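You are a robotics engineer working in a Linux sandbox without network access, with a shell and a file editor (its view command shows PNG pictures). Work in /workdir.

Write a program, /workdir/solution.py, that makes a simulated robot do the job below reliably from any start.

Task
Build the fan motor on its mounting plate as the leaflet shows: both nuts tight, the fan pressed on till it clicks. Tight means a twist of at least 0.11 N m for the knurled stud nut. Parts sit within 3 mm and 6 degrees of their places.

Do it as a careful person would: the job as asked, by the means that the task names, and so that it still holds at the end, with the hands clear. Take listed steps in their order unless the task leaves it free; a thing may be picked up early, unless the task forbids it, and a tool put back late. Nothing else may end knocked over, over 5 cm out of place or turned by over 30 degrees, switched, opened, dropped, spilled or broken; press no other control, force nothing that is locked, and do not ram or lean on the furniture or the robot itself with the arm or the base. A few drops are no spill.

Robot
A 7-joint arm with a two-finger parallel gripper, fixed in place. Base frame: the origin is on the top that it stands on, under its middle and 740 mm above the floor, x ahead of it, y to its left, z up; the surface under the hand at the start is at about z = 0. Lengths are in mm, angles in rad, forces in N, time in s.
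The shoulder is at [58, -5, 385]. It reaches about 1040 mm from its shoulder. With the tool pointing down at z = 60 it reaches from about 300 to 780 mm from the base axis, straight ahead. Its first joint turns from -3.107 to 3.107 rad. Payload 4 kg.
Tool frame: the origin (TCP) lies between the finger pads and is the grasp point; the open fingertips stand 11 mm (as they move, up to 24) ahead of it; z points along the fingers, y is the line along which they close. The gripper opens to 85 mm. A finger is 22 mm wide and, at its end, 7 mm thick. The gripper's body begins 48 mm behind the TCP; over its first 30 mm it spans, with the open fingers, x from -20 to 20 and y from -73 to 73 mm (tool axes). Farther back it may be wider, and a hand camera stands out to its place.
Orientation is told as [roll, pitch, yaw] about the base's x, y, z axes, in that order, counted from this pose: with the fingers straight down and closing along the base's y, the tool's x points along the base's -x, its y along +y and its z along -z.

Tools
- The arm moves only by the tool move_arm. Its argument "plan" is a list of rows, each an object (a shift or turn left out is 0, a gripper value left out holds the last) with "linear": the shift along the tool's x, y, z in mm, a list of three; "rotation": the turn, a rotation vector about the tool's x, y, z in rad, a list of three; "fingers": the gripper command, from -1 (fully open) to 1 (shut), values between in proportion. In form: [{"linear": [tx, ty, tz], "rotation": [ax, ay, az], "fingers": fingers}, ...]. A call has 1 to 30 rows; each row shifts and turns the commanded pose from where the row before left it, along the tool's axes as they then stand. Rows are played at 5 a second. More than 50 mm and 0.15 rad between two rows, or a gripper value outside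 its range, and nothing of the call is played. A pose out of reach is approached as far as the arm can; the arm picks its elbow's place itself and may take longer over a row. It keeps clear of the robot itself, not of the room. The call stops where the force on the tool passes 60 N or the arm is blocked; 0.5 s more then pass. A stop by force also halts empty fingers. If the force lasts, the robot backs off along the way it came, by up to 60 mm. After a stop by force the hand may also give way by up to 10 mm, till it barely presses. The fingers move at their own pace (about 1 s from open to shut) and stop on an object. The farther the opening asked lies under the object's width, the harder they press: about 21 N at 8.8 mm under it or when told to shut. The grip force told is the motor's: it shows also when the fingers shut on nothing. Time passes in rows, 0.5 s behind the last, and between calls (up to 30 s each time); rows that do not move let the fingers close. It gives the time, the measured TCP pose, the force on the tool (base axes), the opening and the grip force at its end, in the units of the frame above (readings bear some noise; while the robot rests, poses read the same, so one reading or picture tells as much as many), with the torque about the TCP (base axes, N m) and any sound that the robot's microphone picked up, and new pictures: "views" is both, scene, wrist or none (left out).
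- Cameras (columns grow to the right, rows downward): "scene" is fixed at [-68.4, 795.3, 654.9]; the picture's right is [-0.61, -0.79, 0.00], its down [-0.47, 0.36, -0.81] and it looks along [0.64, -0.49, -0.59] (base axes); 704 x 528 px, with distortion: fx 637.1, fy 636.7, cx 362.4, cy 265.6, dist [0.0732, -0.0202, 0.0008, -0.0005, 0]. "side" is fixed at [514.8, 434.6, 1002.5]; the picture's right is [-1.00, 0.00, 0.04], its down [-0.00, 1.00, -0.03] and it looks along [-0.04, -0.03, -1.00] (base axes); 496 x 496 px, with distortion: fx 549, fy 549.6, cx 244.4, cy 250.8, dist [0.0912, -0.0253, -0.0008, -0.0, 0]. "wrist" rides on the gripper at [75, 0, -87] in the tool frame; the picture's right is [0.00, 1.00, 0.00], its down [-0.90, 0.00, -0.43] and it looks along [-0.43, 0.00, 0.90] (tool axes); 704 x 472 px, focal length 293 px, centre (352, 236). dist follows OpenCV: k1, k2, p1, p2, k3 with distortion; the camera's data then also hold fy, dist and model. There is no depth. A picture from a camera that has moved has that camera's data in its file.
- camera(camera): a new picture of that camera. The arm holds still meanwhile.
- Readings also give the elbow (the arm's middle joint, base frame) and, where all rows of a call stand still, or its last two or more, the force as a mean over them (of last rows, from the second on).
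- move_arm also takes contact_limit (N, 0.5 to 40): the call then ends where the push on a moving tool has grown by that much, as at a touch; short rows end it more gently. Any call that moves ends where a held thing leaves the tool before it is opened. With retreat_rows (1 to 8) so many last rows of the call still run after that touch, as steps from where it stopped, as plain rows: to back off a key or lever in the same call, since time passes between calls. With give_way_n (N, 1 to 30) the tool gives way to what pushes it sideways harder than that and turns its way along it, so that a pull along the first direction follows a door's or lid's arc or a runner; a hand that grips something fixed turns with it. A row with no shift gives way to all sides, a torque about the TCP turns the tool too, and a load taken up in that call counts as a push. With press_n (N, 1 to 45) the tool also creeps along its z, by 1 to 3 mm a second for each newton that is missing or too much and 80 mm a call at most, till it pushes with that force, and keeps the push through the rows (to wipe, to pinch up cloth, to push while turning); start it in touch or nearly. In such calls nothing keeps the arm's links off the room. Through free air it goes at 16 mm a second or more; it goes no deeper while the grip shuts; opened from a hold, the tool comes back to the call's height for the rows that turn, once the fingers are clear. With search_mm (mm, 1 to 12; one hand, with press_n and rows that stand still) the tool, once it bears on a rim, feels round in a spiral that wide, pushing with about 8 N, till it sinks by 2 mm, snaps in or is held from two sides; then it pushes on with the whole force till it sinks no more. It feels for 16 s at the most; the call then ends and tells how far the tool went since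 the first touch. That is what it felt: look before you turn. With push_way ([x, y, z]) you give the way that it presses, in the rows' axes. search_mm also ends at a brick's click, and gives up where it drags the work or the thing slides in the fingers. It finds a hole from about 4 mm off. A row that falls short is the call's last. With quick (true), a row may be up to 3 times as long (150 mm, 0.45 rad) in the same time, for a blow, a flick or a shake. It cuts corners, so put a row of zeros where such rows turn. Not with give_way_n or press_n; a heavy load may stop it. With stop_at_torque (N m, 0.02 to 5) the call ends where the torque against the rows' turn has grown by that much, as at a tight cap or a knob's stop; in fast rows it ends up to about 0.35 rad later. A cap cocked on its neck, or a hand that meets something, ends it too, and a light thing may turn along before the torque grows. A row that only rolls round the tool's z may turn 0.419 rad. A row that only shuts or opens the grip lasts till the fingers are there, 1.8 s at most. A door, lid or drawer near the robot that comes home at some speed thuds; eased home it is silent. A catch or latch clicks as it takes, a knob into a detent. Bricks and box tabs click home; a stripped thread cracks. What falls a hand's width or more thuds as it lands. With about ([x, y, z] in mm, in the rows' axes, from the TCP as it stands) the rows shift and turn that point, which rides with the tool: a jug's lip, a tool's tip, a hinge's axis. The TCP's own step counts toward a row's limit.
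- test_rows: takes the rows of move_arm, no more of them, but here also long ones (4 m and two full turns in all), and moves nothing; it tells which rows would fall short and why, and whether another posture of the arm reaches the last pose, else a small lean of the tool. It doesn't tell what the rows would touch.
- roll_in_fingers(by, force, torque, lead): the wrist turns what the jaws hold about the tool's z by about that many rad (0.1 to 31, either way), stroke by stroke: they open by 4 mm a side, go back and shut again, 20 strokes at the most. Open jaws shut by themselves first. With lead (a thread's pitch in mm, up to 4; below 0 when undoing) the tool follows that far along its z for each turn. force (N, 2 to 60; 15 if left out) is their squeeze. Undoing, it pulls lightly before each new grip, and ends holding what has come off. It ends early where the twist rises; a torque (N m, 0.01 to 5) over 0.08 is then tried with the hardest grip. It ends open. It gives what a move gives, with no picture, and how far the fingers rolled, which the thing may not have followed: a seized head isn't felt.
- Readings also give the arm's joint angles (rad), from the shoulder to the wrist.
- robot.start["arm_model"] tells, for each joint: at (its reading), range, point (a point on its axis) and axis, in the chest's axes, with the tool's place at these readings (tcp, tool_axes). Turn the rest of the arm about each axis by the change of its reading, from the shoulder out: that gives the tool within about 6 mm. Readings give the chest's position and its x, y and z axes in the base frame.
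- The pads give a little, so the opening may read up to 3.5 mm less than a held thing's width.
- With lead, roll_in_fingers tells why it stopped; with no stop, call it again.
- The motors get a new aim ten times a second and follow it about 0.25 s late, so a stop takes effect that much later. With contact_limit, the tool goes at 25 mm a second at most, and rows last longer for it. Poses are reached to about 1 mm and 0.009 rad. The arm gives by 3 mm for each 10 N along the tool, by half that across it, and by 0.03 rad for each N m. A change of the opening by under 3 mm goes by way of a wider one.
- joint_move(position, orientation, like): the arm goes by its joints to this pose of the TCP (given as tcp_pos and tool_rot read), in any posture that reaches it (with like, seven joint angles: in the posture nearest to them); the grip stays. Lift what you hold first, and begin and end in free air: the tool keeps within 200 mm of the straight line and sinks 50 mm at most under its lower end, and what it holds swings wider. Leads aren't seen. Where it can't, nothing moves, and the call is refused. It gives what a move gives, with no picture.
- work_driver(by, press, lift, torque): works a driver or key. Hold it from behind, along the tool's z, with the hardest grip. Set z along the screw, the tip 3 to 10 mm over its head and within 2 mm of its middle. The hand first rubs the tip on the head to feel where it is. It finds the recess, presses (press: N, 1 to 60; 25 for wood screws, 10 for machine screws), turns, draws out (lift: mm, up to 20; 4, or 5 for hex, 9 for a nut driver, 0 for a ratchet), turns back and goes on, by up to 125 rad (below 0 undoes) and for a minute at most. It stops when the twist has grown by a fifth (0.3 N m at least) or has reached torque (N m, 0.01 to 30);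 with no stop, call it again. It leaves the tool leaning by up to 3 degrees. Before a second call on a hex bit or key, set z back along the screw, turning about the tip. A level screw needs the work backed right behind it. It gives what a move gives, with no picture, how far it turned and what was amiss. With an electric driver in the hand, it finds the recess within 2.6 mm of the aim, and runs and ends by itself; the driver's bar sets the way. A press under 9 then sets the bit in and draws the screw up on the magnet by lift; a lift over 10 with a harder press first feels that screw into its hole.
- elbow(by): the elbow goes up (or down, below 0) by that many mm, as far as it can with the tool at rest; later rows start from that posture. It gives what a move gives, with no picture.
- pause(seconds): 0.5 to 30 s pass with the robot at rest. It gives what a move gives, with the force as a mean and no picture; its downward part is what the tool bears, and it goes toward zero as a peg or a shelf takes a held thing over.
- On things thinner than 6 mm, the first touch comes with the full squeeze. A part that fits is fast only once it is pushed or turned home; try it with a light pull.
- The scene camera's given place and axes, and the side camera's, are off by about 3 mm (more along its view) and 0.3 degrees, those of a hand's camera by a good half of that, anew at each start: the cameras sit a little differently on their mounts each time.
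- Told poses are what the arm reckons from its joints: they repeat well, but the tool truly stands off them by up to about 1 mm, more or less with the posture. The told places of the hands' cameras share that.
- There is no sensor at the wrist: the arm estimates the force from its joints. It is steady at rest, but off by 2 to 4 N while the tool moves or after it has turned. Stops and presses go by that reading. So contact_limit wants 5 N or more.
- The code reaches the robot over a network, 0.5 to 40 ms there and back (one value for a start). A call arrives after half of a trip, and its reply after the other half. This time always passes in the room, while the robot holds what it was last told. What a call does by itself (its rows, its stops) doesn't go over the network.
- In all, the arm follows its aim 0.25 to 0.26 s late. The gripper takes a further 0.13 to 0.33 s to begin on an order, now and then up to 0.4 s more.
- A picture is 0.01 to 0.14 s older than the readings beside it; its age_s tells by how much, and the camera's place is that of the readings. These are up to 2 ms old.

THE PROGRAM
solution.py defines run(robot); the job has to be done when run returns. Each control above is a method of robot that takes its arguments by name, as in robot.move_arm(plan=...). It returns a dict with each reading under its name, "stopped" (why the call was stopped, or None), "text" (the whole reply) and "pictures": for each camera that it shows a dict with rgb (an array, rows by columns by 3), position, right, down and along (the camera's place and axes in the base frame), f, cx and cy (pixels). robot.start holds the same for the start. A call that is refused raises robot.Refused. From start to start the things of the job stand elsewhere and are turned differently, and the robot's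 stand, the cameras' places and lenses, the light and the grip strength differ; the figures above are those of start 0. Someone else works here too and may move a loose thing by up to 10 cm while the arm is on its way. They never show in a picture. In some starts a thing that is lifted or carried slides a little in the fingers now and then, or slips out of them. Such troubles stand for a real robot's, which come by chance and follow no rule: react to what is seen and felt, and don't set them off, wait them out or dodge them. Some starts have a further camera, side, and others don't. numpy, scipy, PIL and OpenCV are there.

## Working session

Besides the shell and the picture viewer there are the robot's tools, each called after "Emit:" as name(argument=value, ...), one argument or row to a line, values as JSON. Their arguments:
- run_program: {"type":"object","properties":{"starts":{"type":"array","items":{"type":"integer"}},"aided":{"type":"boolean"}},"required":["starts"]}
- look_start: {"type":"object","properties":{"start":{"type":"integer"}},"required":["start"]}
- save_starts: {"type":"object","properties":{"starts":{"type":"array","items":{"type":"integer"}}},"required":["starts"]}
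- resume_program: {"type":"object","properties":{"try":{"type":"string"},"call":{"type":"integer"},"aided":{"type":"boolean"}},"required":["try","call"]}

Start 0 reads:
clock: 0.0
tcp_pos: [534.6, 97.3, 352.4]
tool_rot: [0.0, -0.002, -0.002]
ft_force: [0.0, 0.0, 0.0]
torque: [0.0, 0.0, 0.0]
grip_width: 85.1
finger_force: 0.0
joint angles: [-0.312, 0.614, -0.895, 1.414, 0.48, 1.339, 2.541]
elbow: [284.9, -81.0, 731.1]
chest position: [0.0, 0.1, 384.8]
chest axes: [[1.0, -0.0004, 0.0], [0.0004, 1.0, 0.0], [0.0, 0.0, 1.0]]
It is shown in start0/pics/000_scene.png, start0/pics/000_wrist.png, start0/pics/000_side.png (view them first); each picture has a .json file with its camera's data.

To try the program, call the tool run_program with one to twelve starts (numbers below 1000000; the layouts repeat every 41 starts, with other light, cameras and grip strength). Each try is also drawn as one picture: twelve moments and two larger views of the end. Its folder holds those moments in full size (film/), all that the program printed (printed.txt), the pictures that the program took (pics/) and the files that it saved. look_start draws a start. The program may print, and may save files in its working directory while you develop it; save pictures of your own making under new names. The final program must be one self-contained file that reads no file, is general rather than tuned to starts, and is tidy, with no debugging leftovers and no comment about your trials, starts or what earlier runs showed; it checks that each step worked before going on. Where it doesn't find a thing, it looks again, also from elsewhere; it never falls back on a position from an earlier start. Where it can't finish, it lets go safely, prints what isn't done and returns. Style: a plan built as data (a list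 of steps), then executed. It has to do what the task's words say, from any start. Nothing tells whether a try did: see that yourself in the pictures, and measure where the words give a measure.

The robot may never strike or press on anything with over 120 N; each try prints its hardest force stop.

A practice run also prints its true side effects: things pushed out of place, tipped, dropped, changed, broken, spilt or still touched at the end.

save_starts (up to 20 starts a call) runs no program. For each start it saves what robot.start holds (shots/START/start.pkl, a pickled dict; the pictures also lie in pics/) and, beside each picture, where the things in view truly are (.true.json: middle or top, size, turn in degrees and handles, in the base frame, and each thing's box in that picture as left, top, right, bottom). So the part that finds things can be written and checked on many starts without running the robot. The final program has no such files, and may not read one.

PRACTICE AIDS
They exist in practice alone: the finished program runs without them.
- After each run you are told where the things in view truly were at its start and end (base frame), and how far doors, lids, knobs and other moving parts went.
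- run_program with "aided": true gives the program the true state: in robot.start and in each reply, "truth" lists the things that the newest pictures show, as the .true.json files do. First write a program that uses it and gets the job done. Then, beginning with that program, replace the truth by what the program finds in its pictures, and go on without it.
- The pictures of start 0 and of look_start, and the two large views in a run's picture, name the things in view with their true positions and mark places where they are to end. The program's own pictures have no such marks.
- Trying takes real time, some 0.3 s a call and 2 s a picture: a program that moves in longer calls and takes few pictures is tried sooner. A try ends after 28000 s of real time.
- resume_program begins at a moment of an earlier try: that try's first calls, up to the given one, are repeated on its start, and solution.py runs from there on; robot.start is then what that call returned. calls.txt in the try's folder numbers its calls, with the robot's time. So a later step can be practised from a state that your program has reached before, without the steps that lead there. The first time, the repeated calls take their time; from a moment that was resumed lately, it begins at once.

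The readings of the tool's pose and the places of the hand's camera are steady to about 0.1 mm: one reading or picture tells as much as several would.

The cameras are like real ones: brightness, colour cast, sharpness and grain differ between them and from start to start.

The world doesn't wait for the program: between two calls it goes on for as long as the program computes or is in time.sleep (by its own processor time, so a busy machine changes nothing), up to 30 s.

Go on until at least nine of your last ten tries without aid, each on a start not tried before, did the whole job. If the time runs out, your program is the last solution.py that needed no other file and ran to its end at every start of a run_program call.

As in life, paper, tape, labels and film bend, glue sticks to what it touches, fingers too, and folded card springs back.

```bash
cd /workdir; ls -laR . | head -50; cat start0/pics/*.json; nproc; free -g
```

```text
.:
total 16
drwxr-xr-x  4 agent agent 4096 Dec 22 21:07 .
drwxr-xr-x 22 root  root  4096 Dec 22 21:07 ..
drwxr-xr-x  2 agent agent 4096 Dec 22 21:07 pics
drwxr-xr-x  3 agent agent 4096 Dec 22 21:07 start0

./pics:
total 8
drwxr-xr-x 2 agent agent 4096 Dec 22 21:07 .
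drwxr-xr-x 4 agent agent 4096 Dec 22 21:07 ..

./start0:
total 12
drwxr-xr-x 3 agent agent 4096 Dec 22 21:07 .
drwxr-xr-x 4 agent agent 4096 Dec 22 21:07 ..
drwxr-xr-x 2 agent agent 4096 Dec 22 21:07 pics

./start0/pics:
total 1352
drwxr-xr-x 2 agent agent   4096 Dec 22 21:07 .
drwxr-xr-x 3 agent agent   4096 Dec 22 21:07 ..
-rw-r--r-- 1 agent agent    275 Jan  1  1970 000_scene.json
-rw-r--r-- 1 agent agent 543558 Jan  1  1970 000_scene.png
-rw-r--r-- 1 agent agent    274 Jan  1  1970 000_side.json
-rw-r--r-- 1 agent agent 292334 Jan  1  1970 000_side.png
-rw-r--r-- 1 agent agent    191 Jan  1  1970 000_wrist.json
-rw-r--r-- 1 agent agent 524026 Jan  1  1970 000_wrist.png
{"position": [-68.4, 795.3, 654.9], "right": [-0.6082, -0.7938, 0.0], "down": [-0.4693, 0.3595, -0.8065], "along": [0.6402, -0.4905, -0.5912], "f": 637.1, "cx": 362.4, "cy": 265.6, "fy": 636.7, "dist": [0.0732, -0.0202, 0.0008, -0.0005, 0], "model": "radial", "age_s": 0.033}{"position": [514.8, 434.6, 1002.5], "right": [-0.9993, 0.0004, 0.036], "down": [-0.0005, 0.9997, -0.0259], "along": [-0.036, -0.0259, -0.999], "f": 549.0, "cx": 244.4, "cy": 250.8, "fy": 549.6, "dist": [0.0912, -0.0253, -0.0008, -0.0, 0], "model": "radial", "age_s": 0.038}{"position": [460.7, 97.5, 439.8], "right": [0.0015, 1.0, 0.0013], "down": [0.9022, -0.0019, 0.4313], "along": [0.4313, 0.0004, -0.9022], "f": 292.8, "cx": 352.0, "cy": 236.0, "age_s": 0.025}2
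               total        used        free      shared  buff/cache   available
Mem:               3           0           3           0           0           3
Swap:              0           0           0
```

View /workdir/start0/pics/000_scene.png

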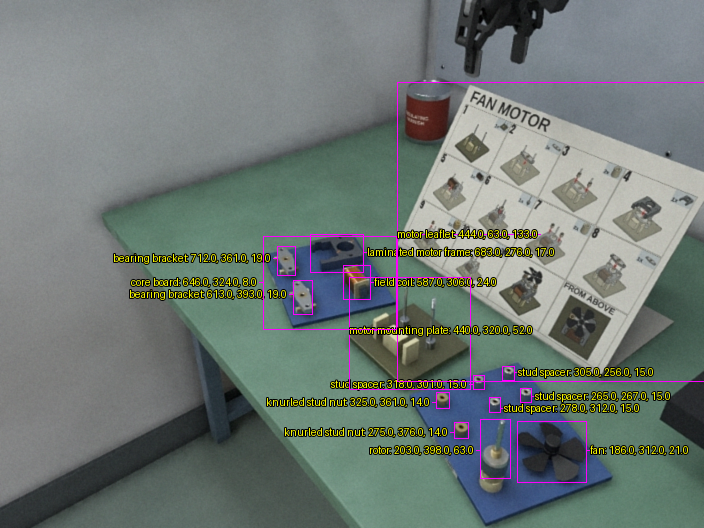

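View /workdir/start0/pics/000_wrist.png

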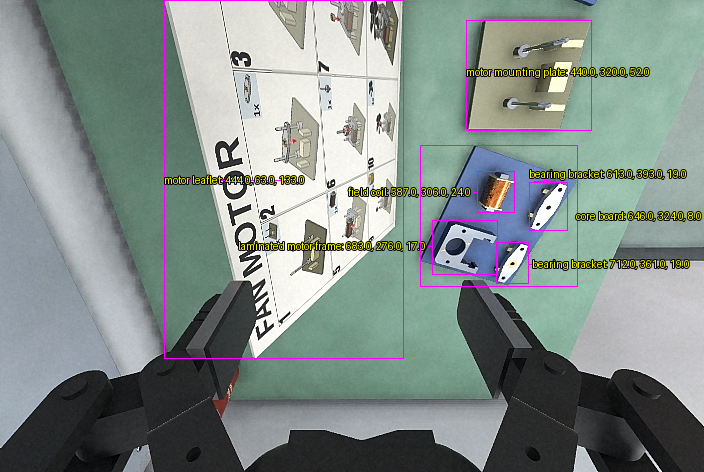

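View /workdir/start0/pics/000_side.png

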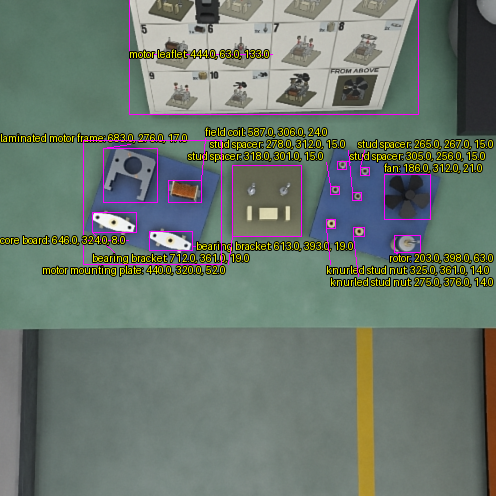

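Emit:
save_starts(
  starts=[0,1,2,3,4,5,6,7,8,9,10,11,12,13,14,15,16,17,18,19],
)

```text
shots/0: start.pkl, pics/000_scene.true.json, pics/000_wrist.true.json, pics/000_side.true.json
shots/1: start.pkl, pics/000_scene.true.json, pics/000_wrist.true.json, pics/000_side.true.json
shots/2: start.pkl, pics/000_scene.true.json, pics/000_wrist.true.json, pics/000_side.true.json
shots/3: start.pkl, pics/000_scene.true.json, pics/000_wrist.true.json, pics/000_side.true.json
shots/4: start.pkl, pics/000_scene.true.json, pics/000_wrist.true.json, pics/000_side.true.json
shots/5: start.pkl, pics/000_scene.true.json, pics/000_wrist.true.json, pics/000_side.true.json
shots/6: start.pkl, pics/000_scene.true.json, pics/000_wrist.true.json, pics/000_side.true.json
shots/7: start.pkl, pics/000_scene.true.json, pics/000_wrist.true.json, pics/000_side.true.json
shots/8: start.pkl, pics/000_scene.true.json, pics/000_wrist.true.json, pics/000_side.true.json
shots/9: start.pkl, pics/000_scene.true.json, pics/000_wrist.true.json, pics/000_side.true.json
shots/10: start.pkl, pics/000_scene.true.json, pics/000_wrist.true.json, pics/000_side.true.json
shots/11: start.pkl, pics/000_scene.true.json, pics/000_wrist.true.json, pics/000_side.true.json
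shots/12: start.pkl, pics/000_scene.true.json, pics/000_wrist.true.json, pics/000_side.true.json
shots/13: start.pkl, pics/000_scene.true.json, pics/000_wrist.true.json, pics/000_side.true.json
shots/14: start.pkl, pics/000_scene.true.json, pics/000_wrist.true.json, pics/000_side.true.json
shots/15: start.pkl, pics/000_scene.true.json, pics/000_wrist.true.json, pics/000_side.true.json
shots/16: start.pkl, pics/000_scene.true.json, pics/000_wrist.true.json, pics/000_side.true.json
shots/17: start.pkl, pics/000_scene.true.json, pics/000_wrist.true.json, pics/000_side.true.json
shots/18: start.pkl, pics/000_scene.true.json, pics/000_wrist.true.json, pics/000_side.true.json
shots/19: start.pkl, pics/000_scene.true.json, pics/000_wrist.true.json, pics/000_side.true.json
```

```bash
cd /workdir; ls -R shots/0; cat shots/0/pics/*scene.true.json; python3 -c "
import pickle
d=pickle.load(open('shots/0/start.pkl','rb'))
for k,v in d.items():
    if k!='pictures': print(k,v)
print({k:{a:(b if a!='rgb' else b.shape) for a,b in v.items()} for k,v in d['pictures'].items()})
"; python3 -V; pip list 2>/dev/null
```

```text
shots/0:
pics
start.pkl

shots/0/pics:
000_scene.json
000_scene.png
000_scene.true.json
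000_side.json
000_side.png
000_side.true.json
000_wrist.json
000_wrist.png
000_wrist.true.json
{"time_s": 0.0, "things": [{"name": "bearing bracket", "centre": [712.0, 361.0, 19.0], "size": [74.0, 24.0, 8.0], "yaw": 162.0, "tilt": 0, "foot_top_z": [15.0, 23.0], "box": [277, 246, 295, 275]}, {"name": "bearing bracket", "centre": [613.0, 393.0, 19.0], "size": [74.0, 24.0, 8.0], "yaw": 162.0, "tilt": 0, "foot_top_z": [15.0, 23.0], "box": [293, 280, 312, 314]}, {"name": "stud spacer", "centre": [305.0, 256.0, 15.0], "size": [13.0, 13.0, 14.0], "yaw": 164.0, "tilt": 0, "foot_top_z": [8.0, 22.0], "box": [502, 366, 514, 380]}, {"name": "stud spacer", "centre": [265.0, 267.0, 15.0], "size": [13.0, 13.0, 14.0], "yaw": 164.0, "tilt": 0, "foot_top_z": [8.0, 22.0], "box": [520, 388, 531, 402]}, {"name": "stud spacer", "centre": [318.0, 301.0, 15.0], "size": [13.0, 13.0, 14.0], "yaw": 164.0, "tilt": 0, "foot_top_z": [8.0, 22.0], "box": [473, 375, 484, 389]}, {"name": "stud spacer", "centre": [278.0, 312.0, 15.0], "size": [13.0, 13.0, 14.0], "yaw": 164.0, "tilt": 0, "foot_top_z": [8.0, 22.0], "box": [489, 397, 500, 412]}, {"name": "laminated motor frame", "centre": [683.0, 276.0, 17.0], "size": [72.0, 76.0, 18.0], "yaw": 162.0, "tilt": 0, "foot_top_z": [8.0, 26.0], "box": [310, 234, 363, 272]}, {"name": "field coil", "centre": [587.0, 306.0, 24.0], "size": [56.0, 26.0, 32.0], "yaw": 168.0, "tilt": 0, "foot_top_z": [8.0, 40.0], "box": [343, 265, 370, 299]}, {"name": "rotor", "centre": [203.0, 398.0, 63.0], "size": [30.0, 30.0, 106.0], "yaw": 164.0, "tilt": 0, "foot_top_z": [10.0, 116.0], "box": [480, 419, 510, 478]}, {"name": "knurled stud nut", "centre": [325.0, 361.0, 14.0], "size": [16.0, 16.0, 12.0], "yaw": 164.0, "tilt": 0, "foot_top_z": [8.0, 20.0], "box": [436, 392, 449, 408]},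 {"name": "knurled stud nut", "centre": [275.0, 376.0, 14.0], "size": [16.0, 16.0, 12.0], "yaw": 164.0, "tilt": 0, "foot_top_z": [8.0, 20.0], "box": [454, 422, 468, 438]}, {"name": "fan", "centre": [186.0, 312.0, 21.0], "size": [80.0, 82.0, 26.0], "yaw": 164.0, "tilt": 0, "foot_top_z": [8.0, 34.0], "box": [517, 421, 586, 482]}, {"name": "motor leaflet", "centre": [444.0, 63.0, 133.0], "size": [420.0, 193.0, 265.0], "yaw": -178.0, "tilt": 0, "foot_top_z": [0.0, 265.0], "box": [397, 82, 719, 381]}, {"name": "motor mounting plate", "centre": [440.0, 320.0, 52.0], "size": [124.0, 128.0, 104.0], "yaw": 180.0, "tilt": 0, "foot_top_z": [0.0, 104.0], "box": [349, 277, 470, 389]}, {"name": "core board", "centre": [646.0, 324.0, 8.0], "size": [200.0, 170.0, 15.0], "yaw": 162.0, "tilt": 0, "foot_top_z": [0.0, 15.0], "box": [263, 236, 396, 329]}]}stopped None
text clock: 0.0
tcp_pos: [534.6, 97.3, 352.4]
tool_rot: [0.0, -0.002, -0.002]
ft_force: [0.0, 0.0, 0.0]
torque: [0.0, 0.0, 0.0]
grip_width: 85.1
finger_force: 0.0
joint angles: [-0.312, 0.614, -0.895, 1.414, 0.48, 1.339, 2.541]
elbow: [284.9, -81.0, 731.1]
chest position: [0.0, 0.1, 384.8]
chest axes: [[1.0, -0.0004, 0.0], [0.0004, 1.0, 0.0], [0.0, 0.0, 1.0]]
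clock 0.0
tcp_pos [534.6, 97.3, 352.4]
tool_rot [0.0, -0.002, -0.002]
ft_force [0.0, 0.0, 0.0]
torque [0.0, 0.0, 0.0]
grip_width 85.1
finger_force 0.0
joint angles [-0.312, 0.614, -0.895, 1.414, 0.48, 1.339, 2.541]
elbow [284.9, -81.0, 731.1]
chest position [0.0, 0.1, 384.8]
chest axes [[1.0, -0.0004, 0.0], [0.0004, 1.0, 0.0], [0.0, 0.0, 1.0]]
arm_model {'at': [-0.31311, 0.61523, -0.89448, 1.41441, 0.48084, 1.33814, 2.54068], 'range': [[-3.05433, 3.05433], [-2.19911, 2.19911], [-3.05433, 3.05433], [0.03491, 2.53073], [-3.05433, 3.05433], [-2.04204, 2.04204], [-3.05433, 3.05433]], 'point': [[60.0, 0.0, -128.3], [58.3, -5.1, 0.0], [171.9, -48.6, 171.8], [284.8, -80.9, 346.5], [449.5, 38.7, 301.6], [534.5, 97.1, 277.2], [534.6, 97.3, 109.8]], 'axis': [[0.0, 0.0, 1.0], [0.308, 0.9514, 0.0], [-0.549, 0.1778, -0.8167], [-0.4132, 0.7917, 0.4501], [-0.8032, -0.5497, 0.2295], [-0.5648, 0.8253, 0.0], [-0.0009, -0.0006, 1.0]], 'slides': [False, False, False, False, False, False, False], 'tcp': [534.7, 97.4, -32.3], 'tool_axes': [[-1.0, 0.0007, -0.0009], [0.0007, 1.0, 0.0006], [0.0009, 0.0006, -1.0]]}
{'scene': {'position': array([-68.4, 795.3, 654.9]), 'right': array([-0.6082, -0.7938,  0.    ]), 'down': array([-0.4693,  0.3595, -0.8065]), 'along': array([ 0.6402, -0.4905, -0.5912]), 'f': 637.1, 'cx': 362.4, 'cy': 265.6, 'fy': 636.7, 'dist': array([ 0.0732, -0.0202,  0.0008, -0.0005,  0.    ]), 'model': 'radial', 'age_s': 0.033, 'rgb': (528, 704, 3)}, 'wrist': {'position': array([460.7,  97.5, 439.8]), 'right': array([0.0015, 1.    , 0.0013]), 'down': array([ 0.9022, -0.0019,  0.4313]), 'along': array([ 4.313e-01,  4.000e-04, -9.022e-01]), 'f': 292.8, 'cx': 352.0, 'cy': 236.0, 'age_s': 0.025, 'rgb': (472, 704, 3)}, 'side': {'position': array([ 514.8,  434.6, 1002.5]), 'right': array([-9.993e-01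,  4.000e-04,  3.600e-02]), 'down': array([-5.000e-04,  9.997e-01, -2.590e-02]), 'along': array([-0.036 , -0.0259, -0.999 ]), 'f': 549.0, 'cx': 244.4, 'cy': 250.8, 'fy': 549.6, 'dist': array([ 0.0912, -0.0253, -0.0008, -0.    ,  0.    ]), 'model': 'radial', 'age_s': 0.038, 'rgb': (496, 496, 3)}}
Python 3.13.15
```

Emit:
save_starts(
  starts=[20,21,22,23,24,25,26,27,28,29,30,31,32,33,34,35,36,37,38,39],
)

```text
shots/20: start.pkl, pics/000_scene.true.json, pics/000_wrist.true.json, pics/000_side.true.json
shots/21: start.pkl, pics/000_scene.true.json, pics/000_wrist.true.json, pics/000_side.true.json
shots/22: start.pkl, pics/000_scene.true.json, pics/000_wrist.true.json, pics/000_side.true.json
shots/23: start.pkl, pics/000_scene.true.json, pics/000_wrist.true.json, pics/000_side.true.json
shots/24: start.pkl, pics/000_scene.true.json, pics/000_wrist.true.json, pics/000_side.true.json
shots/25: start.pkl, pics/000_scene.true.json, pics/000_wrist.true.json, pics/000_side.true.json
shots/26: start.pkl, pics/000_scene.true.json, pics/000_wrist.true.json, pics/000_side.true.json
shots/27: start.pkl, pics/000_scene.true.json, pics/000_wrist.true.json, pics/000_side.true.json
shots/28: start.pkl, pics/000_scene.true.json, pics/000_wrist.true.json, pics/000_side.true.json
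shots/29: start.pkl, pics/000_scene.true.json, pics/000_wrist.true.json, pics/000_side.true.json
shots/30: start.pkl, pics/000_scene.true.json, pics/000_wrist.true.json, pics/000_side.true.json
shots/31: start.pkl, pics/000_scene.true.json, pics/000_wrist.true.json, pics/000_side.true.json
shots/32: start.pkl, pics/000_scene.true.json, pics/000_wrist.true.json, pics/000_side.true.json
shots/33: start.pkl, pics/000_scene.true.json, pics/000_wrist.true.json, pics/000_side.true.json
shots/34: start.pkl, pics/000_scene.true.json, pics/000_wrist.true.json, pics/000_side.true.json
shots/35: start.pkl, pics/000_scene.true.json, pics/000_wrist.true.json, pics/000_side.true.json
shots/36: start.pkl, pics/000_scene.true.json, pics/000_wrist.true.json, pics/000_side.true.json
shots/37: start.pkl, pics/000_scene.true.json, pics/000_wrist.true.json, pics/000_side.true.json
shots/38: start.pkl, pics/000_scene.true.json, pics/000_wrist.true.json, pics/000_side.true.json
shots/39: start.pkl, pics/000_scene.true.json, pics/000_wrist.true.json, pics/000_side.true.json
```

Emit:
save_starts(
  starts=[40,41,42,43,44,45,46,47,48,49,50,51,52,53,54,55,56,57,58,59],
)

```text
shots/40: start.pkl, pics/000_scene.true.json, pics/000_wrist.true.json, pics/000_side.true.json
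shots/41: start.pkl, pics/000_scene.true.json, pics/000_wrist.true.json, pics/000_side.true.json
shots/42: start.pkl, pics/000_scene.true.json, pics/000_wrist.true.json, pics/000_side.true.json
shots/43: start.pkl, pics/000_scene.true.json, pics/000_wrist.true.json, pics/000_side.true.json
shots/44: start.pkl, pics/000_scene.true.json, pics/000_wrist.true.json, pics/000_side.true.json
shots/45: start.pkl, pics/000_scene.true.json, pics/000_wrist.true.json, pics/000_side.true.json
shots/46: start.pkl, pics/000_scene.true.json, pics/000_wrist.true.json, pics/000_side.true.json
shots/47: start.pkl, pics/000_scene.true.json, pics/000_wrist.true.json, pics/000_side.true.json
shots/48: start.pkl, pics/000_scene.true.json, pics/000_wrist.true.json, pics/000_side.true.json
shots/49: start.pkl, pics/000_scene.true.json, pics/000_wrist.true.json, pics/000_side.true.json
shots/50: start.pkl, pics/000_scene.true.json, pics/000_wrist.true.json, pics/000_side.true.json
shots/51: start.pkl, pics/000_scene.true.json, pics/000_wrist.true.json, pics/000_side.true.json
shots/52: start.pkl, pics/000_scene.true.json, pics/000_wrist.true.json, pics/000_side.true.json
shots/53: start.pkl, pics/000_scene.true.json, pics/000_wrist.true.json, pics/000_side.true.json
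shots/54: start.pkl, pics/000_scene.true.json, pics/000_wrist.true.json, pics/000_side.true.json
shots/55: start.pkl, pics/000_scene.true.json, pics/000_wrist.true.json, pics/000_side.true.json
shots/56: start.pkl, pics/000_scene.true.json, pics/000_wrist.true.json, pics/000_side.true.json
shots/57: start.pkl, pics/000_scene.true.json, pics/000_wrist.true.json, pics/000_side.true.json
shots/58: start.pkl, pics/000_scene.true.json, pics/000_wrist.true.json, pics/000_side.true.json
shots/59: start.pkl, pics/000_scene.true.json, pics/000_wrist.true.json, pics/000_side.true.json
```

```bash
cd /workdir; cat > survey.py <<'E'
import pickle,json,glob,numpy as np
for s in range(60):
    d=pickle.load(open(f'shots/{s}/start.pkl','rb'))
    T={}
    for f in glob.glob(f'shots/{s}/pics/*.true.json'):
        for t in json.load(open(f))['things']:
            T[(t['name'],tuple(t['centre']))]=t
    print(s,list(d['pictures']),d['tcp_pos'],d['pictures']['scene']['position'],d['chest position'],len(T))
    if s<42: print('    ',[(n.split()[-1],[int(x) for x in c[:2]],int(t['yaw'])) for (n,c),t in sorted(T.items()) if n.split()[-1] in('plate','board','leaflet','fan','coil','frame')])
E
python3 survey.py; python3 -c "import cv2,scipy,numpy;print(cv2.__version__,scipy.__version__,numpy.__version__)"; python3 -c "import torch"; python3 -c "import sklearn";python3 -c "import matplotlib"; which gcc g++
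```

```text
0 ['scene', 'wrist', 'side'] [534.6, 97.3, 352.4] [-68.4 795.3 654.9] [0.0, 0.1, 384.8] 15
     [('board', [646, 324], 162), ('fan', [186, 312], 164), ('coil', [587, 306], 168), ('frame', [683, 276], 162), ('leaflet', [444, 63], -178), ('plate', [440, 320], 180)]
1 ['scene', 'wrist', 'side'] [401.4, 130.4, 277.7] [-222.8  -75.5  383.3] [-0.1, -0.1, 384.9] 16
     [('board', [654, 326], 173), ('fan', [188, 302], 168), ('coil', [600, 297], 179), ('frame', [699, 286], 173), ('leaflet', [469, 90], 176), ('plate', [440, 320], 180), ('board', [244, 325], 168)]
2 ['scene', 'wrist', 'side'] [336.4, 313.0, 352.0] [-36.8 539.7 748.6] [0.0, -0.0, 384.8] 15
     [('fan', [256, 231], -178), ('coil', [640, 231], -176), ('frame', [740, 229], 178), ('leaflet', [467, 3], -176), ('plate', [490, 270], 180), ('board', [305, 266], -178)]
3 ['scene', 'wrist', 'side'] [460.0, 12.9, 347.4] [-65.1 692.5 687.8] [-0.1, 0.1, 384.9] 14
     [('fan', [227, 226], 176), ('coil', [646, 246], -163), ('frame', [744, 266], -169), ('leaflet', [464, 38], -179), ('plate', [490, 270], 180)]
4 ['scene', 'wrist', 'side'] [134.3, 439.4, 296.8] [933.8 -42.  694.7] [0.1, 0.0, 384.8] 14
     [('fan', [193, 280], -169), ('coil', [624, 305], -164), ('frame', [722, 324], -170), ('plate', [440, 320], -180), ('board', [236, 323], -169)]
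5 ['scene', 'wrist', 'side'] [225.2, 484.8, 283.2] [-218.1  -51.3  396.8] [-0.0, 0.1, 384.7] 14
     [('fan', [179, 296], 172), ('coil', [582, 256], -170), ('frame', [682, 265], -176), ('plate', [440, 320], 180), ('board', [234, 323], 172)]
6 ['scene', 'wrist', 'side'] [171.0, 429.9, 322.8] [-125.8  808.3  585.5] [0.1, 0.1, 384.7] 14
     [('fan', [207, 270], -172), ('coil', [604, 264], -173), ('frame', [704, 266], -179), ('plate', [440, 320], 180), ('board', [251, 311], -172)]
7 ['scene', 'wrist', 'side'] [540.3, 56.1, 326.6] [106.3 687.8 870.4] [0.1, 0.0, 384.8] 15
     [('board', [656, 321], 166), ('fan', [188, 293], 176), ('coil', [599, 299], 172), ('frame', [696, 276], 166), ('leaflet', [444, 64], 179), ('plate', [440, 320], 180)]
8 ['scene', 'wrist', 'side'] [544.1, 8.7, 294.9] [-207.9  -55.1  602.4] [-0.1, 0.0, 384.7] 14
     [('fan', [191, 297], -161), ('coil', [610, 297], -161), ('frame', [707, 320], -167), ('leaflet', [433, 83], 177), ('plate', [440, 320], 180)]
9 ['scene', 'wrist', 'side'] [503.2, 204.5, 301.4] [ 46.2 773.5 798.9] [0.1, -0.1, 384.8] 16
     [('board', [634, 310], -170), ('fan', [185, 264], 177), ('coil', [591, 267], -164), ('frame', [689, 285], -170), ('leaflet', [431, 54], 170), ('plate', [440, 320], 180), ('board', [237, 296], 177)]
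10 ['scene', 'wrist', 'side'] [406.6, 171.8, 301.2] [ -2.4 718.6 803.3] [-0.1, 0.0, 384.7] 16
     [('board', [677, 294], -175), ('fan', [174, 272], -178), ('coil', [630, 255], -169), ('frame', [729, 264], -175), ('leaflet', [457, 62], -177), ('plate', [440, 320], 180), ('board', [223, 308], -178)]
11 ['scene', 'wrist', 'side'] [566.9, -92.7, 297.7] [220. 500. 550.] [-0.1, 0.2, 384.8] 13
     [('fan', [244, 285], -160), ('coil', [650, 312], 168), ('frame', [745, 283], 162), ('leaflet', [470, 105], 179)]
12 ['scene', 'wrist', 'side'] [206.3, 392.6, 248.3] [ 473.4 -169.   840.3] [-0.0, -0.1, 384.8] 15
     [('fan', [182, 278], -170), ('coil', [626, 289], -172), ('frame', [726, 295], -178), ('leaflet', [435, 51], 172), ('plate', [440, 320], 180), ('board', [225, 321], -170)]
13 ['scene', 'wrist', 'side'] [402.6, 365.0, 305.0] [-26.  713.2 775.4] [0.1, -0.1, 384.7] 16
     [('board', [689, 332], 172), ('fan', [203, 271], 175), ('coil', [635, 304], 178), ('frame', [734, 292], 172), ('leaflet', [467, 58], -177), ('plate', [490, 320], 180), ('board', [256, 301], 175)]
14 ['scene', 'wrist', 'side'] [535.8, 91.6, 352.7] [-107.   917.5  519.8] [0.1, -0.1, 385.0] 15
     [('board', [631, 321], -175), ('fan', [166, 319], 169), ('coil', [584, 282], -169), ('frame', [684, 291], -175), ('leaflet', [423, 66], 177), ('plate', [440, 320], 180)]
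15 ['scene', 'wrist', 'side'] [365.0, 317.4, 316.8] [937.1 -99.3 608.7] [0.2, -0.1, 384.7] 16
     [('board', [642, 320], 178), ('fan', [166, 305], 170), ('coil', [591, 287], -176), ('frame', [691, 284], 178), ('leaflet', [429, 62], 177), ('plate', [440, 320], 180), ('board', [221, 330], 170)]
16 ['scene', 'wrist', 'side'] [539.2, -74.3, 268.6] [-119.1  651.2  780.5] [0.1, 0.1, 384.9] 13
     [('fan', [184, 288], -158), ('coil', [624, 260], -167), ('frame', [723, 273], -173), ('leaflet', [468, 64], 173)]
17 ['scene', 'wrist', 'side'] [324.4, 421.8, 305.5] [-240.1    3.2  371.2] [0.1, -0.0, 384.6] 15
     [('fan', [205, 271], -177), ('coil', [624, 321], 170), ('frame', [720, 295], 164), ('leaflet', [469, 70], -176), ('plate', [440, 320], 180), ('board', [254, 308], -177)]
18 ['scene', 'wrist', 'side'] [503.5, 204.3, 320.5] [-50.8 825.2 712.4] [-0.0, -0.2, 384.8] 15
     [('board', [631, 307], 177), ('fan', [178, 291], -155), ('coil', [579, 275], -177), ('frame', [679, 271], 177), ('leaflet', [427, 59], 172), ('plate', [440, 320], 180)]
19 ['scene', 'wrist', 'side'] [247.0, 369.0, 344.8] [-48.6 794.4 766.4] [0.0, -0.0, 384.8] 15
     [('fan', [172, 295], -173), ('coil', [614, 286], -155), ('frame', [708, 320], -161), ('leaflet', [425, 100], -179), ('plate', [440, 320], -180), ('board', [217, 335], -173)]
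20 ['scene', 'wrist', 'side'] [125.9, 442.3, 340.8] [-250.5  -11.7  424.5] [-0.1, -0.1, 384.7] 13
     [('fan', [165, 285], 174), ('coil', [605, 289], 179), ('frame', [704, 277], 173), ('board', [218, 314], 174)]
21 ['scene', 'wrist', 'side'] [121.8, 414.6, 267.2] [895.  817.  690.5] [-0.1, -0.2, 384.7] 14
     [('fan', [188, 290], -173), ('coil', [607, 282], -173), ('frame', [707, 284], -179), ('plate', [440, 320], 180), ('board', [234, 330], -173)]
22 ['scene', 'wrist', 'side'] [415.7, 377.7, 259.4] [1009.7 -134.2  581.2] [-0.0, -0.1, 384.7] 16
     [('board', [700, 329], 158), ('fan', [239, 278], 173), ('coil', [640, 315], 164), ('frame', [733, 278], 158), ('leaflet', [462, 68], -174), ('plate', [490, 320], 180), ('board', [293, 306], 173)]
23 ['scene', 'wrist', 'side'] [400.8, 366.6, 294.3] [-97.  594.1 763.2] [0.0, -0.1, 385.0] 16
     [('board', [643, 308], 175), ('fan', [180, 314], 176), ('coil', [590, 278], -179), ('frame', [690, 270], 175), ('leaflet', [451, 59], 177), ('plate', [440, 320], 180), ('board', [232, 345], 176)]
24 ['scene', 'wrist', 'side'] [127.7, 423.8, 333.6] [-240.7   -1.4  411.3] [-0.1, 0.0, 384.7] 13
     [('fan', [193, 279], 173), ('coil', [603, 274], -174), ('frame', [703, 275], 180), ('board', [247, 307], 173)]
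25 ['scene', 'wrist', 'side'] [535.5, -90.1, 252.1] [ -6.4 705.6 788.8] [0.1, 0.2, 384.7] 13
     [('fan', [190, 306], 173), ('coil', [621, 263], -177), ('frame', [721, 258], 177), ('leaflet', [451, 77], -177)]
26 ['scene', 'wrist', 'side'] [135.8, 439.4, 326.1] [ 28.9 828.6 771. ] [-0.2, 0.1, 384.7] 13
     [('fan', [180, 295], 177), ('coil', [630, 279], -178), ('frame', [730, 274], 176), ('board', [232, 327], 177)]
27 ['scene', 'wrist', 'side'] [505.0, 201.0, 320.0] [ 26.5 656.  853.5] [0.0, -0.0, 384.8] 16
     [('board', [661, 342], 172), ('fan', [207, 272], -174), ('coil', [607, 314], 178), ('frame', [706, 301], 172), ('leaflet', [433, 88], -177), ('plate', [440, 320], 180), ('board', [253, 311], -174)]
28 ['scene', 'wrist', 'side'] [510.4, -102.2, 287.0] [-16.1 583.2 875.5] [-0.2, 0.1, 384.8] 13
     [('fan', [204, 279], -174), ('coil', [615, 301], -176), ('frame', [715, 298], 178), ('leaflet', [445, 70], -174)]
29 ['scene', 'wrist', 'side'] [449.2, 83.4, 352.3] [ 24.9 623.1 853.3] [-0.0, 0.0, 384.9] 14
     [('fan', [201, 268], -173), ('coil', [596, 335], 150), ('frame', [678, 278], 144), ('leaflet', [458, 67], 173), ('plate', [440, 320], 180)]
30 ['scene', 'wrist', 'side'] [538.4, 72.8, 296.1] [  -9.5 1077.1  364. ] [0.2, -0.1, 384.8] 15
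     [('board', [678, 331], 172), ('fan', [172, 307], 179), ('coil', [624, 303], 178), ('frame', [723, 291], 172), ('leaflet', [455, 65], 169), ('plate', [440, 320], 180)]
31 ['scene', 'wrist', 'side'] [376.7, 276.5, 331.1] [-97.6 713.5 750.1] [-0.1, 0.2, 384.6] 16
     [('board', [629, 335], 175), ('fan', [169, 296], 171), ('coil', [576, 305], -179), ('frame', [676, 297], 175), ('leaflet', [456, 95], 176), ('plate', [440, 320], 180), ('board', [224, 322], 171)]
32 ['scene', 'wrist', 'side'] [536.4, 87.2, 352.4] [-240.8  -82.5  401.3] [-0.1, -0.0, 384.8] 15
     [('board', [644, 339], 179), ('fan', [180, 289], -170), ('coil', [593, 305], -175), ('frame', [693, 305], 179), ('leaflet', [430, 99], -180), ('plate', [440, 320], 180)]
33 ['scene', 'wrist', 'side'] [503.9, 210.7, 259.0] [921.7 829.9 709.6] [0.0, -0.2, 384.8] 16
     [('board', [639, 302], 173), ('fan', [174, 303], -174), ('coil', [586, 273], 179), ('frame', [685, 262], 173), ('leaflet', [449, 86], 179), ('plate', [440, 320], 180), ('board', [221, 342], -174)]
34 ['scene', 'wrist', 'side'] [543.2, -13.1, 328.9] [-145.4  876.1  474.8] [0.0, -0.0, 384.9] 13
     [('fan', [172, 310], -174), ('coil', [578, 286], 178), ('frame', [677, 273], 172), ('leaflet', [431, 85], 179)]
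35 ['scene', 'wrist', 'side'] [529.1, 123.6, 319.7] [ 76.4 676.8 828.4] [-0.0, -0.1, 384.8] 15
     [('board', [684, 310], -174), ('fan', [226, 307], -173), ('coil', [638, 270], -168), ('frame', [737, 282], -174), ('leaflet', [462, 76], 178), ('plate', [490, 320], 180)]
36 ['scene', 'wrist', 'side'] [304.1, 450.0, 308.8] [916.9 814.  724. ] [-0.1, 0.2, 384.6] 14
     [('fan', [165, 315], 172), ('coil', [609, 288], -171), ('frame', [709, 294], -177), ('plate', [440, 320], 180), ('board', [219, 342], 172)]
37 ['scene', 'wrist', 'side'] [88.5, 438.3, 337.2] [899.5 282.1 874.2] [0.0, 0.0, 384.9] 13
     [('fan', [198, 274], -178), ('coil', [599, 290], -173), ('frame', [699, 292], -179), ('board', [247, 310], -178)]
38 ['scene', 'wrist', 'side'] [445.7, 311.6, 333.5] [846.3 704.2 847.9] [-0.0, 0.1, 384.7] 16
     [('board', [670, 315], -166), ('fan', [175, 290], -178), ('coil', [630, 269], -160), ('frame', [727, 293], -166), ('leaflet', [460, 64], -174), ('plate', [440, 320], 180), ('board', [224, 326], -178)]
39 ['scene', 'wrist', 'side'] [483.1, 256.1, 352.4] [ 63.9 671.5 876.4] [0.0, -0.1, 384.8] 16
     [('board', [680, 335], 169), ('fan', [203, 278], -171), ('coil', [624, 311], 175), ('frame', [722, 292], 169), ('leaflet', [440, 89], 179), ('plate', [440, 320], 180), ('board', [247, 320], -171)]
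40 ['scene', 'wrist', 'side'] [516.7, 55.7, 288.0] [-239.5  -40.5  429.3] [-0.0, -0.1, 384.9] 15
     [('board', [681, 333], 160), ('fan', [178, 300], -168), ('coil', [622, 318], 166), ('frame', [716, 284], 160), ('leaflet', [436, 78], -179), ('plate', [440, 320], 180)]
41 ['scene', 'wrist', 'side'] [505.5, -45.3, 293.9] [-57.5 664.2 794.1] [-0.0, 0.1, 384.7] 13
     [('fan', [186, 312], 164), ('coil', [587, 306], 168), ('frame', [683, 276], 162), ('leaflet', [444, 63], -178)]
42 ['scene', 'wrist', 'side'] [229.9, 380.9, 290.7] [-242.4  -20.1  345. ] [-0.1, -0.0, 384.8] 15
43 ['scene', 'wrist', 'side'] [482.6, 224.5, 323.1] [-64.6 426.3 752.3] [-0.1, -0.1, 384.8] 16
44 ['scene', 'wrist', 'side'] [477.2, 100.5, 352.5] [ 60.1 712.1 801.1] [0.0, 0.0, 385.0] 16
45 ['scene', 'wrist', 'side'] [486.4, 124.7, 246.4] [951.2 894.  628.7] [-0.1, -0.0, 384.6] 16
46 ['scene', 'wrist', 'side'] [548.8, -30.6, 298.3] [ 34.6 677.3 837.6] [0.1, -0.1, 384.7] 14
47 ['scene', 'wrist', 'side'] [529.5, -122.6, 252.3] [400.  650.  550.1] [-0.1, -0.2, 384.7] 13
48 ['scene', 'wrist', 'side'] [104.6, 520.6, 259.4] [-235.3  -10.1  452.6] [-0.0, -0.1, 384.7] 13
49 ['scene', 'wrist', 'side'] [543.5, 20.6, 264.1] [ 24.2 815.9 773.7] [-0.1, -0.1, 384.7] 15
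50 ['scene', 'wrist', 'side'] [450.0, 91.6, 351.7] [-37.2 860.9 663.1] [-0.2, 0.1, 385.0] 14
51 ['scene', 'wrist', 'side'] [262.1, 476.1, 281.5] [893.5 841.3 726.6] [-0.0, 0.0, 384.8] 14
52 ['scene', 'wrist', 'side'] [532.3, -109.8, 325.1] [-26.8 622.2 823.9] [-0.0, -0.0, 384.9] 13
53 ['scene', 'wrist', 'side'] [392.2, 354.6, 336.9] [ 75.  853.5 792.5] [-0.0, 0.1, 384.9] 16
54 ['scene', 'wrist', 'side'] [324.4, 375.4, 268.3] [-62.6 846.9 638.4] [-0.1, 0.1, 384.9] 15
55 ['scene', 'wrist', 'side'] [97.8, 448.9, 307.4] [-51.2 819.4 717.6] [0.1, -0.1, 384.8] 13
56 ['scene', 'wrist', 'side'] [495.1, 285.3, 297.7] [-58.2 618.7 811.2] [-0.1, 0.0, 384.9] 16
57 ['scene', 'wrist', 'side'] [182.2, 512.0, 257.6] [ 876.8 -154.3  637.5] [0.0, 0.1, 384.6] 14
58 ['scene', 'wrist', 'side'] [436.8, 323.5, 248.0] [ 13.3 757.6 783.5] [-0.1, -0.1, 384.8] 16
59 ['scene', 'wrist', 'side'] [106.3, 467.5, 315.5] [ 73.1 811.1 816.8] [-0.1, -0.1, 384.8] 13
4.12.0 1.16.1 2.3.5Traceback (most recent call last):
  File "<string>", line 1, in <module>
    import torch
ModuleNotFoundError: No module named 'torch'
Traceback (most recent call last):
  File "<string>", line 1, in <module>
    import sklearn
ModuleNotFoundError: No module named 'sklearn'
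Traceback (most recent call last):
  File "<string>", line 1, in <module>
    import matplotlib
ModuleNotFoundError: No module named 'matplotlib'
which: no gcc in (/usr/local/sbin:/usr/local/bin:/usr/sbin:/usr/bin:/sbin:/bin)
which: no g++ in (/usr/local/sbin:/usr/local/bin:/usr/sbin:/usr/bin:/sbin:/bin)
```

```bash
cd /workdir; mkdir -p v; cat > mont.py <<'E'
import sys,cv2,numpy as np
def mont(files,out,cols=3,w=None):
    ims=[cv2.imread(f) if isinstance(f,str) else f for f in files]
    if w: ims=[cv2.resize(i,(w,int(i.shape[0]*w/i.shape[1])),interpolation=cv2.INTER_AREA if w<i.shape[1] else cv2.INTER_CUBIC) for i in ims]
    H=max(i.shape[0] for i in ims);W=max(i.shape[1] for i in ims)
    rows=(len(ims)+cols-1)//cols
    M=np.zeros((rows*H,cols*W,3),np.uint8)
    for k,i in enumerate(ims):
        M[k//cols*H:k//cols*H+i.shape[0],k%cols*W:k%cols*W+i.shape[1]]=i
    cv2.imwrite(out,M)
if __name__=='__main__':
    mont(sys.argv[4:],sys.argv[1],int(sys.argv[2]),int(sys.argv[3]) or None)
E
python3 mont.py v/a.png 4 480 shots/{1,2,3,4,5,8,11,12,15,21,30,37}/pics/000_scene.png; python3 mont.py v/b.png 4 480 shots/{1,2,3,4,5,8,11,12,15,21,30,37}/pics/000_side.png;  python3 mont.py v/c.png 4 480 shots/{1,2,3,4,5,8,11,12,15,21,30,37}/pics/000_wrist.png
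```

```text
(no output)
```

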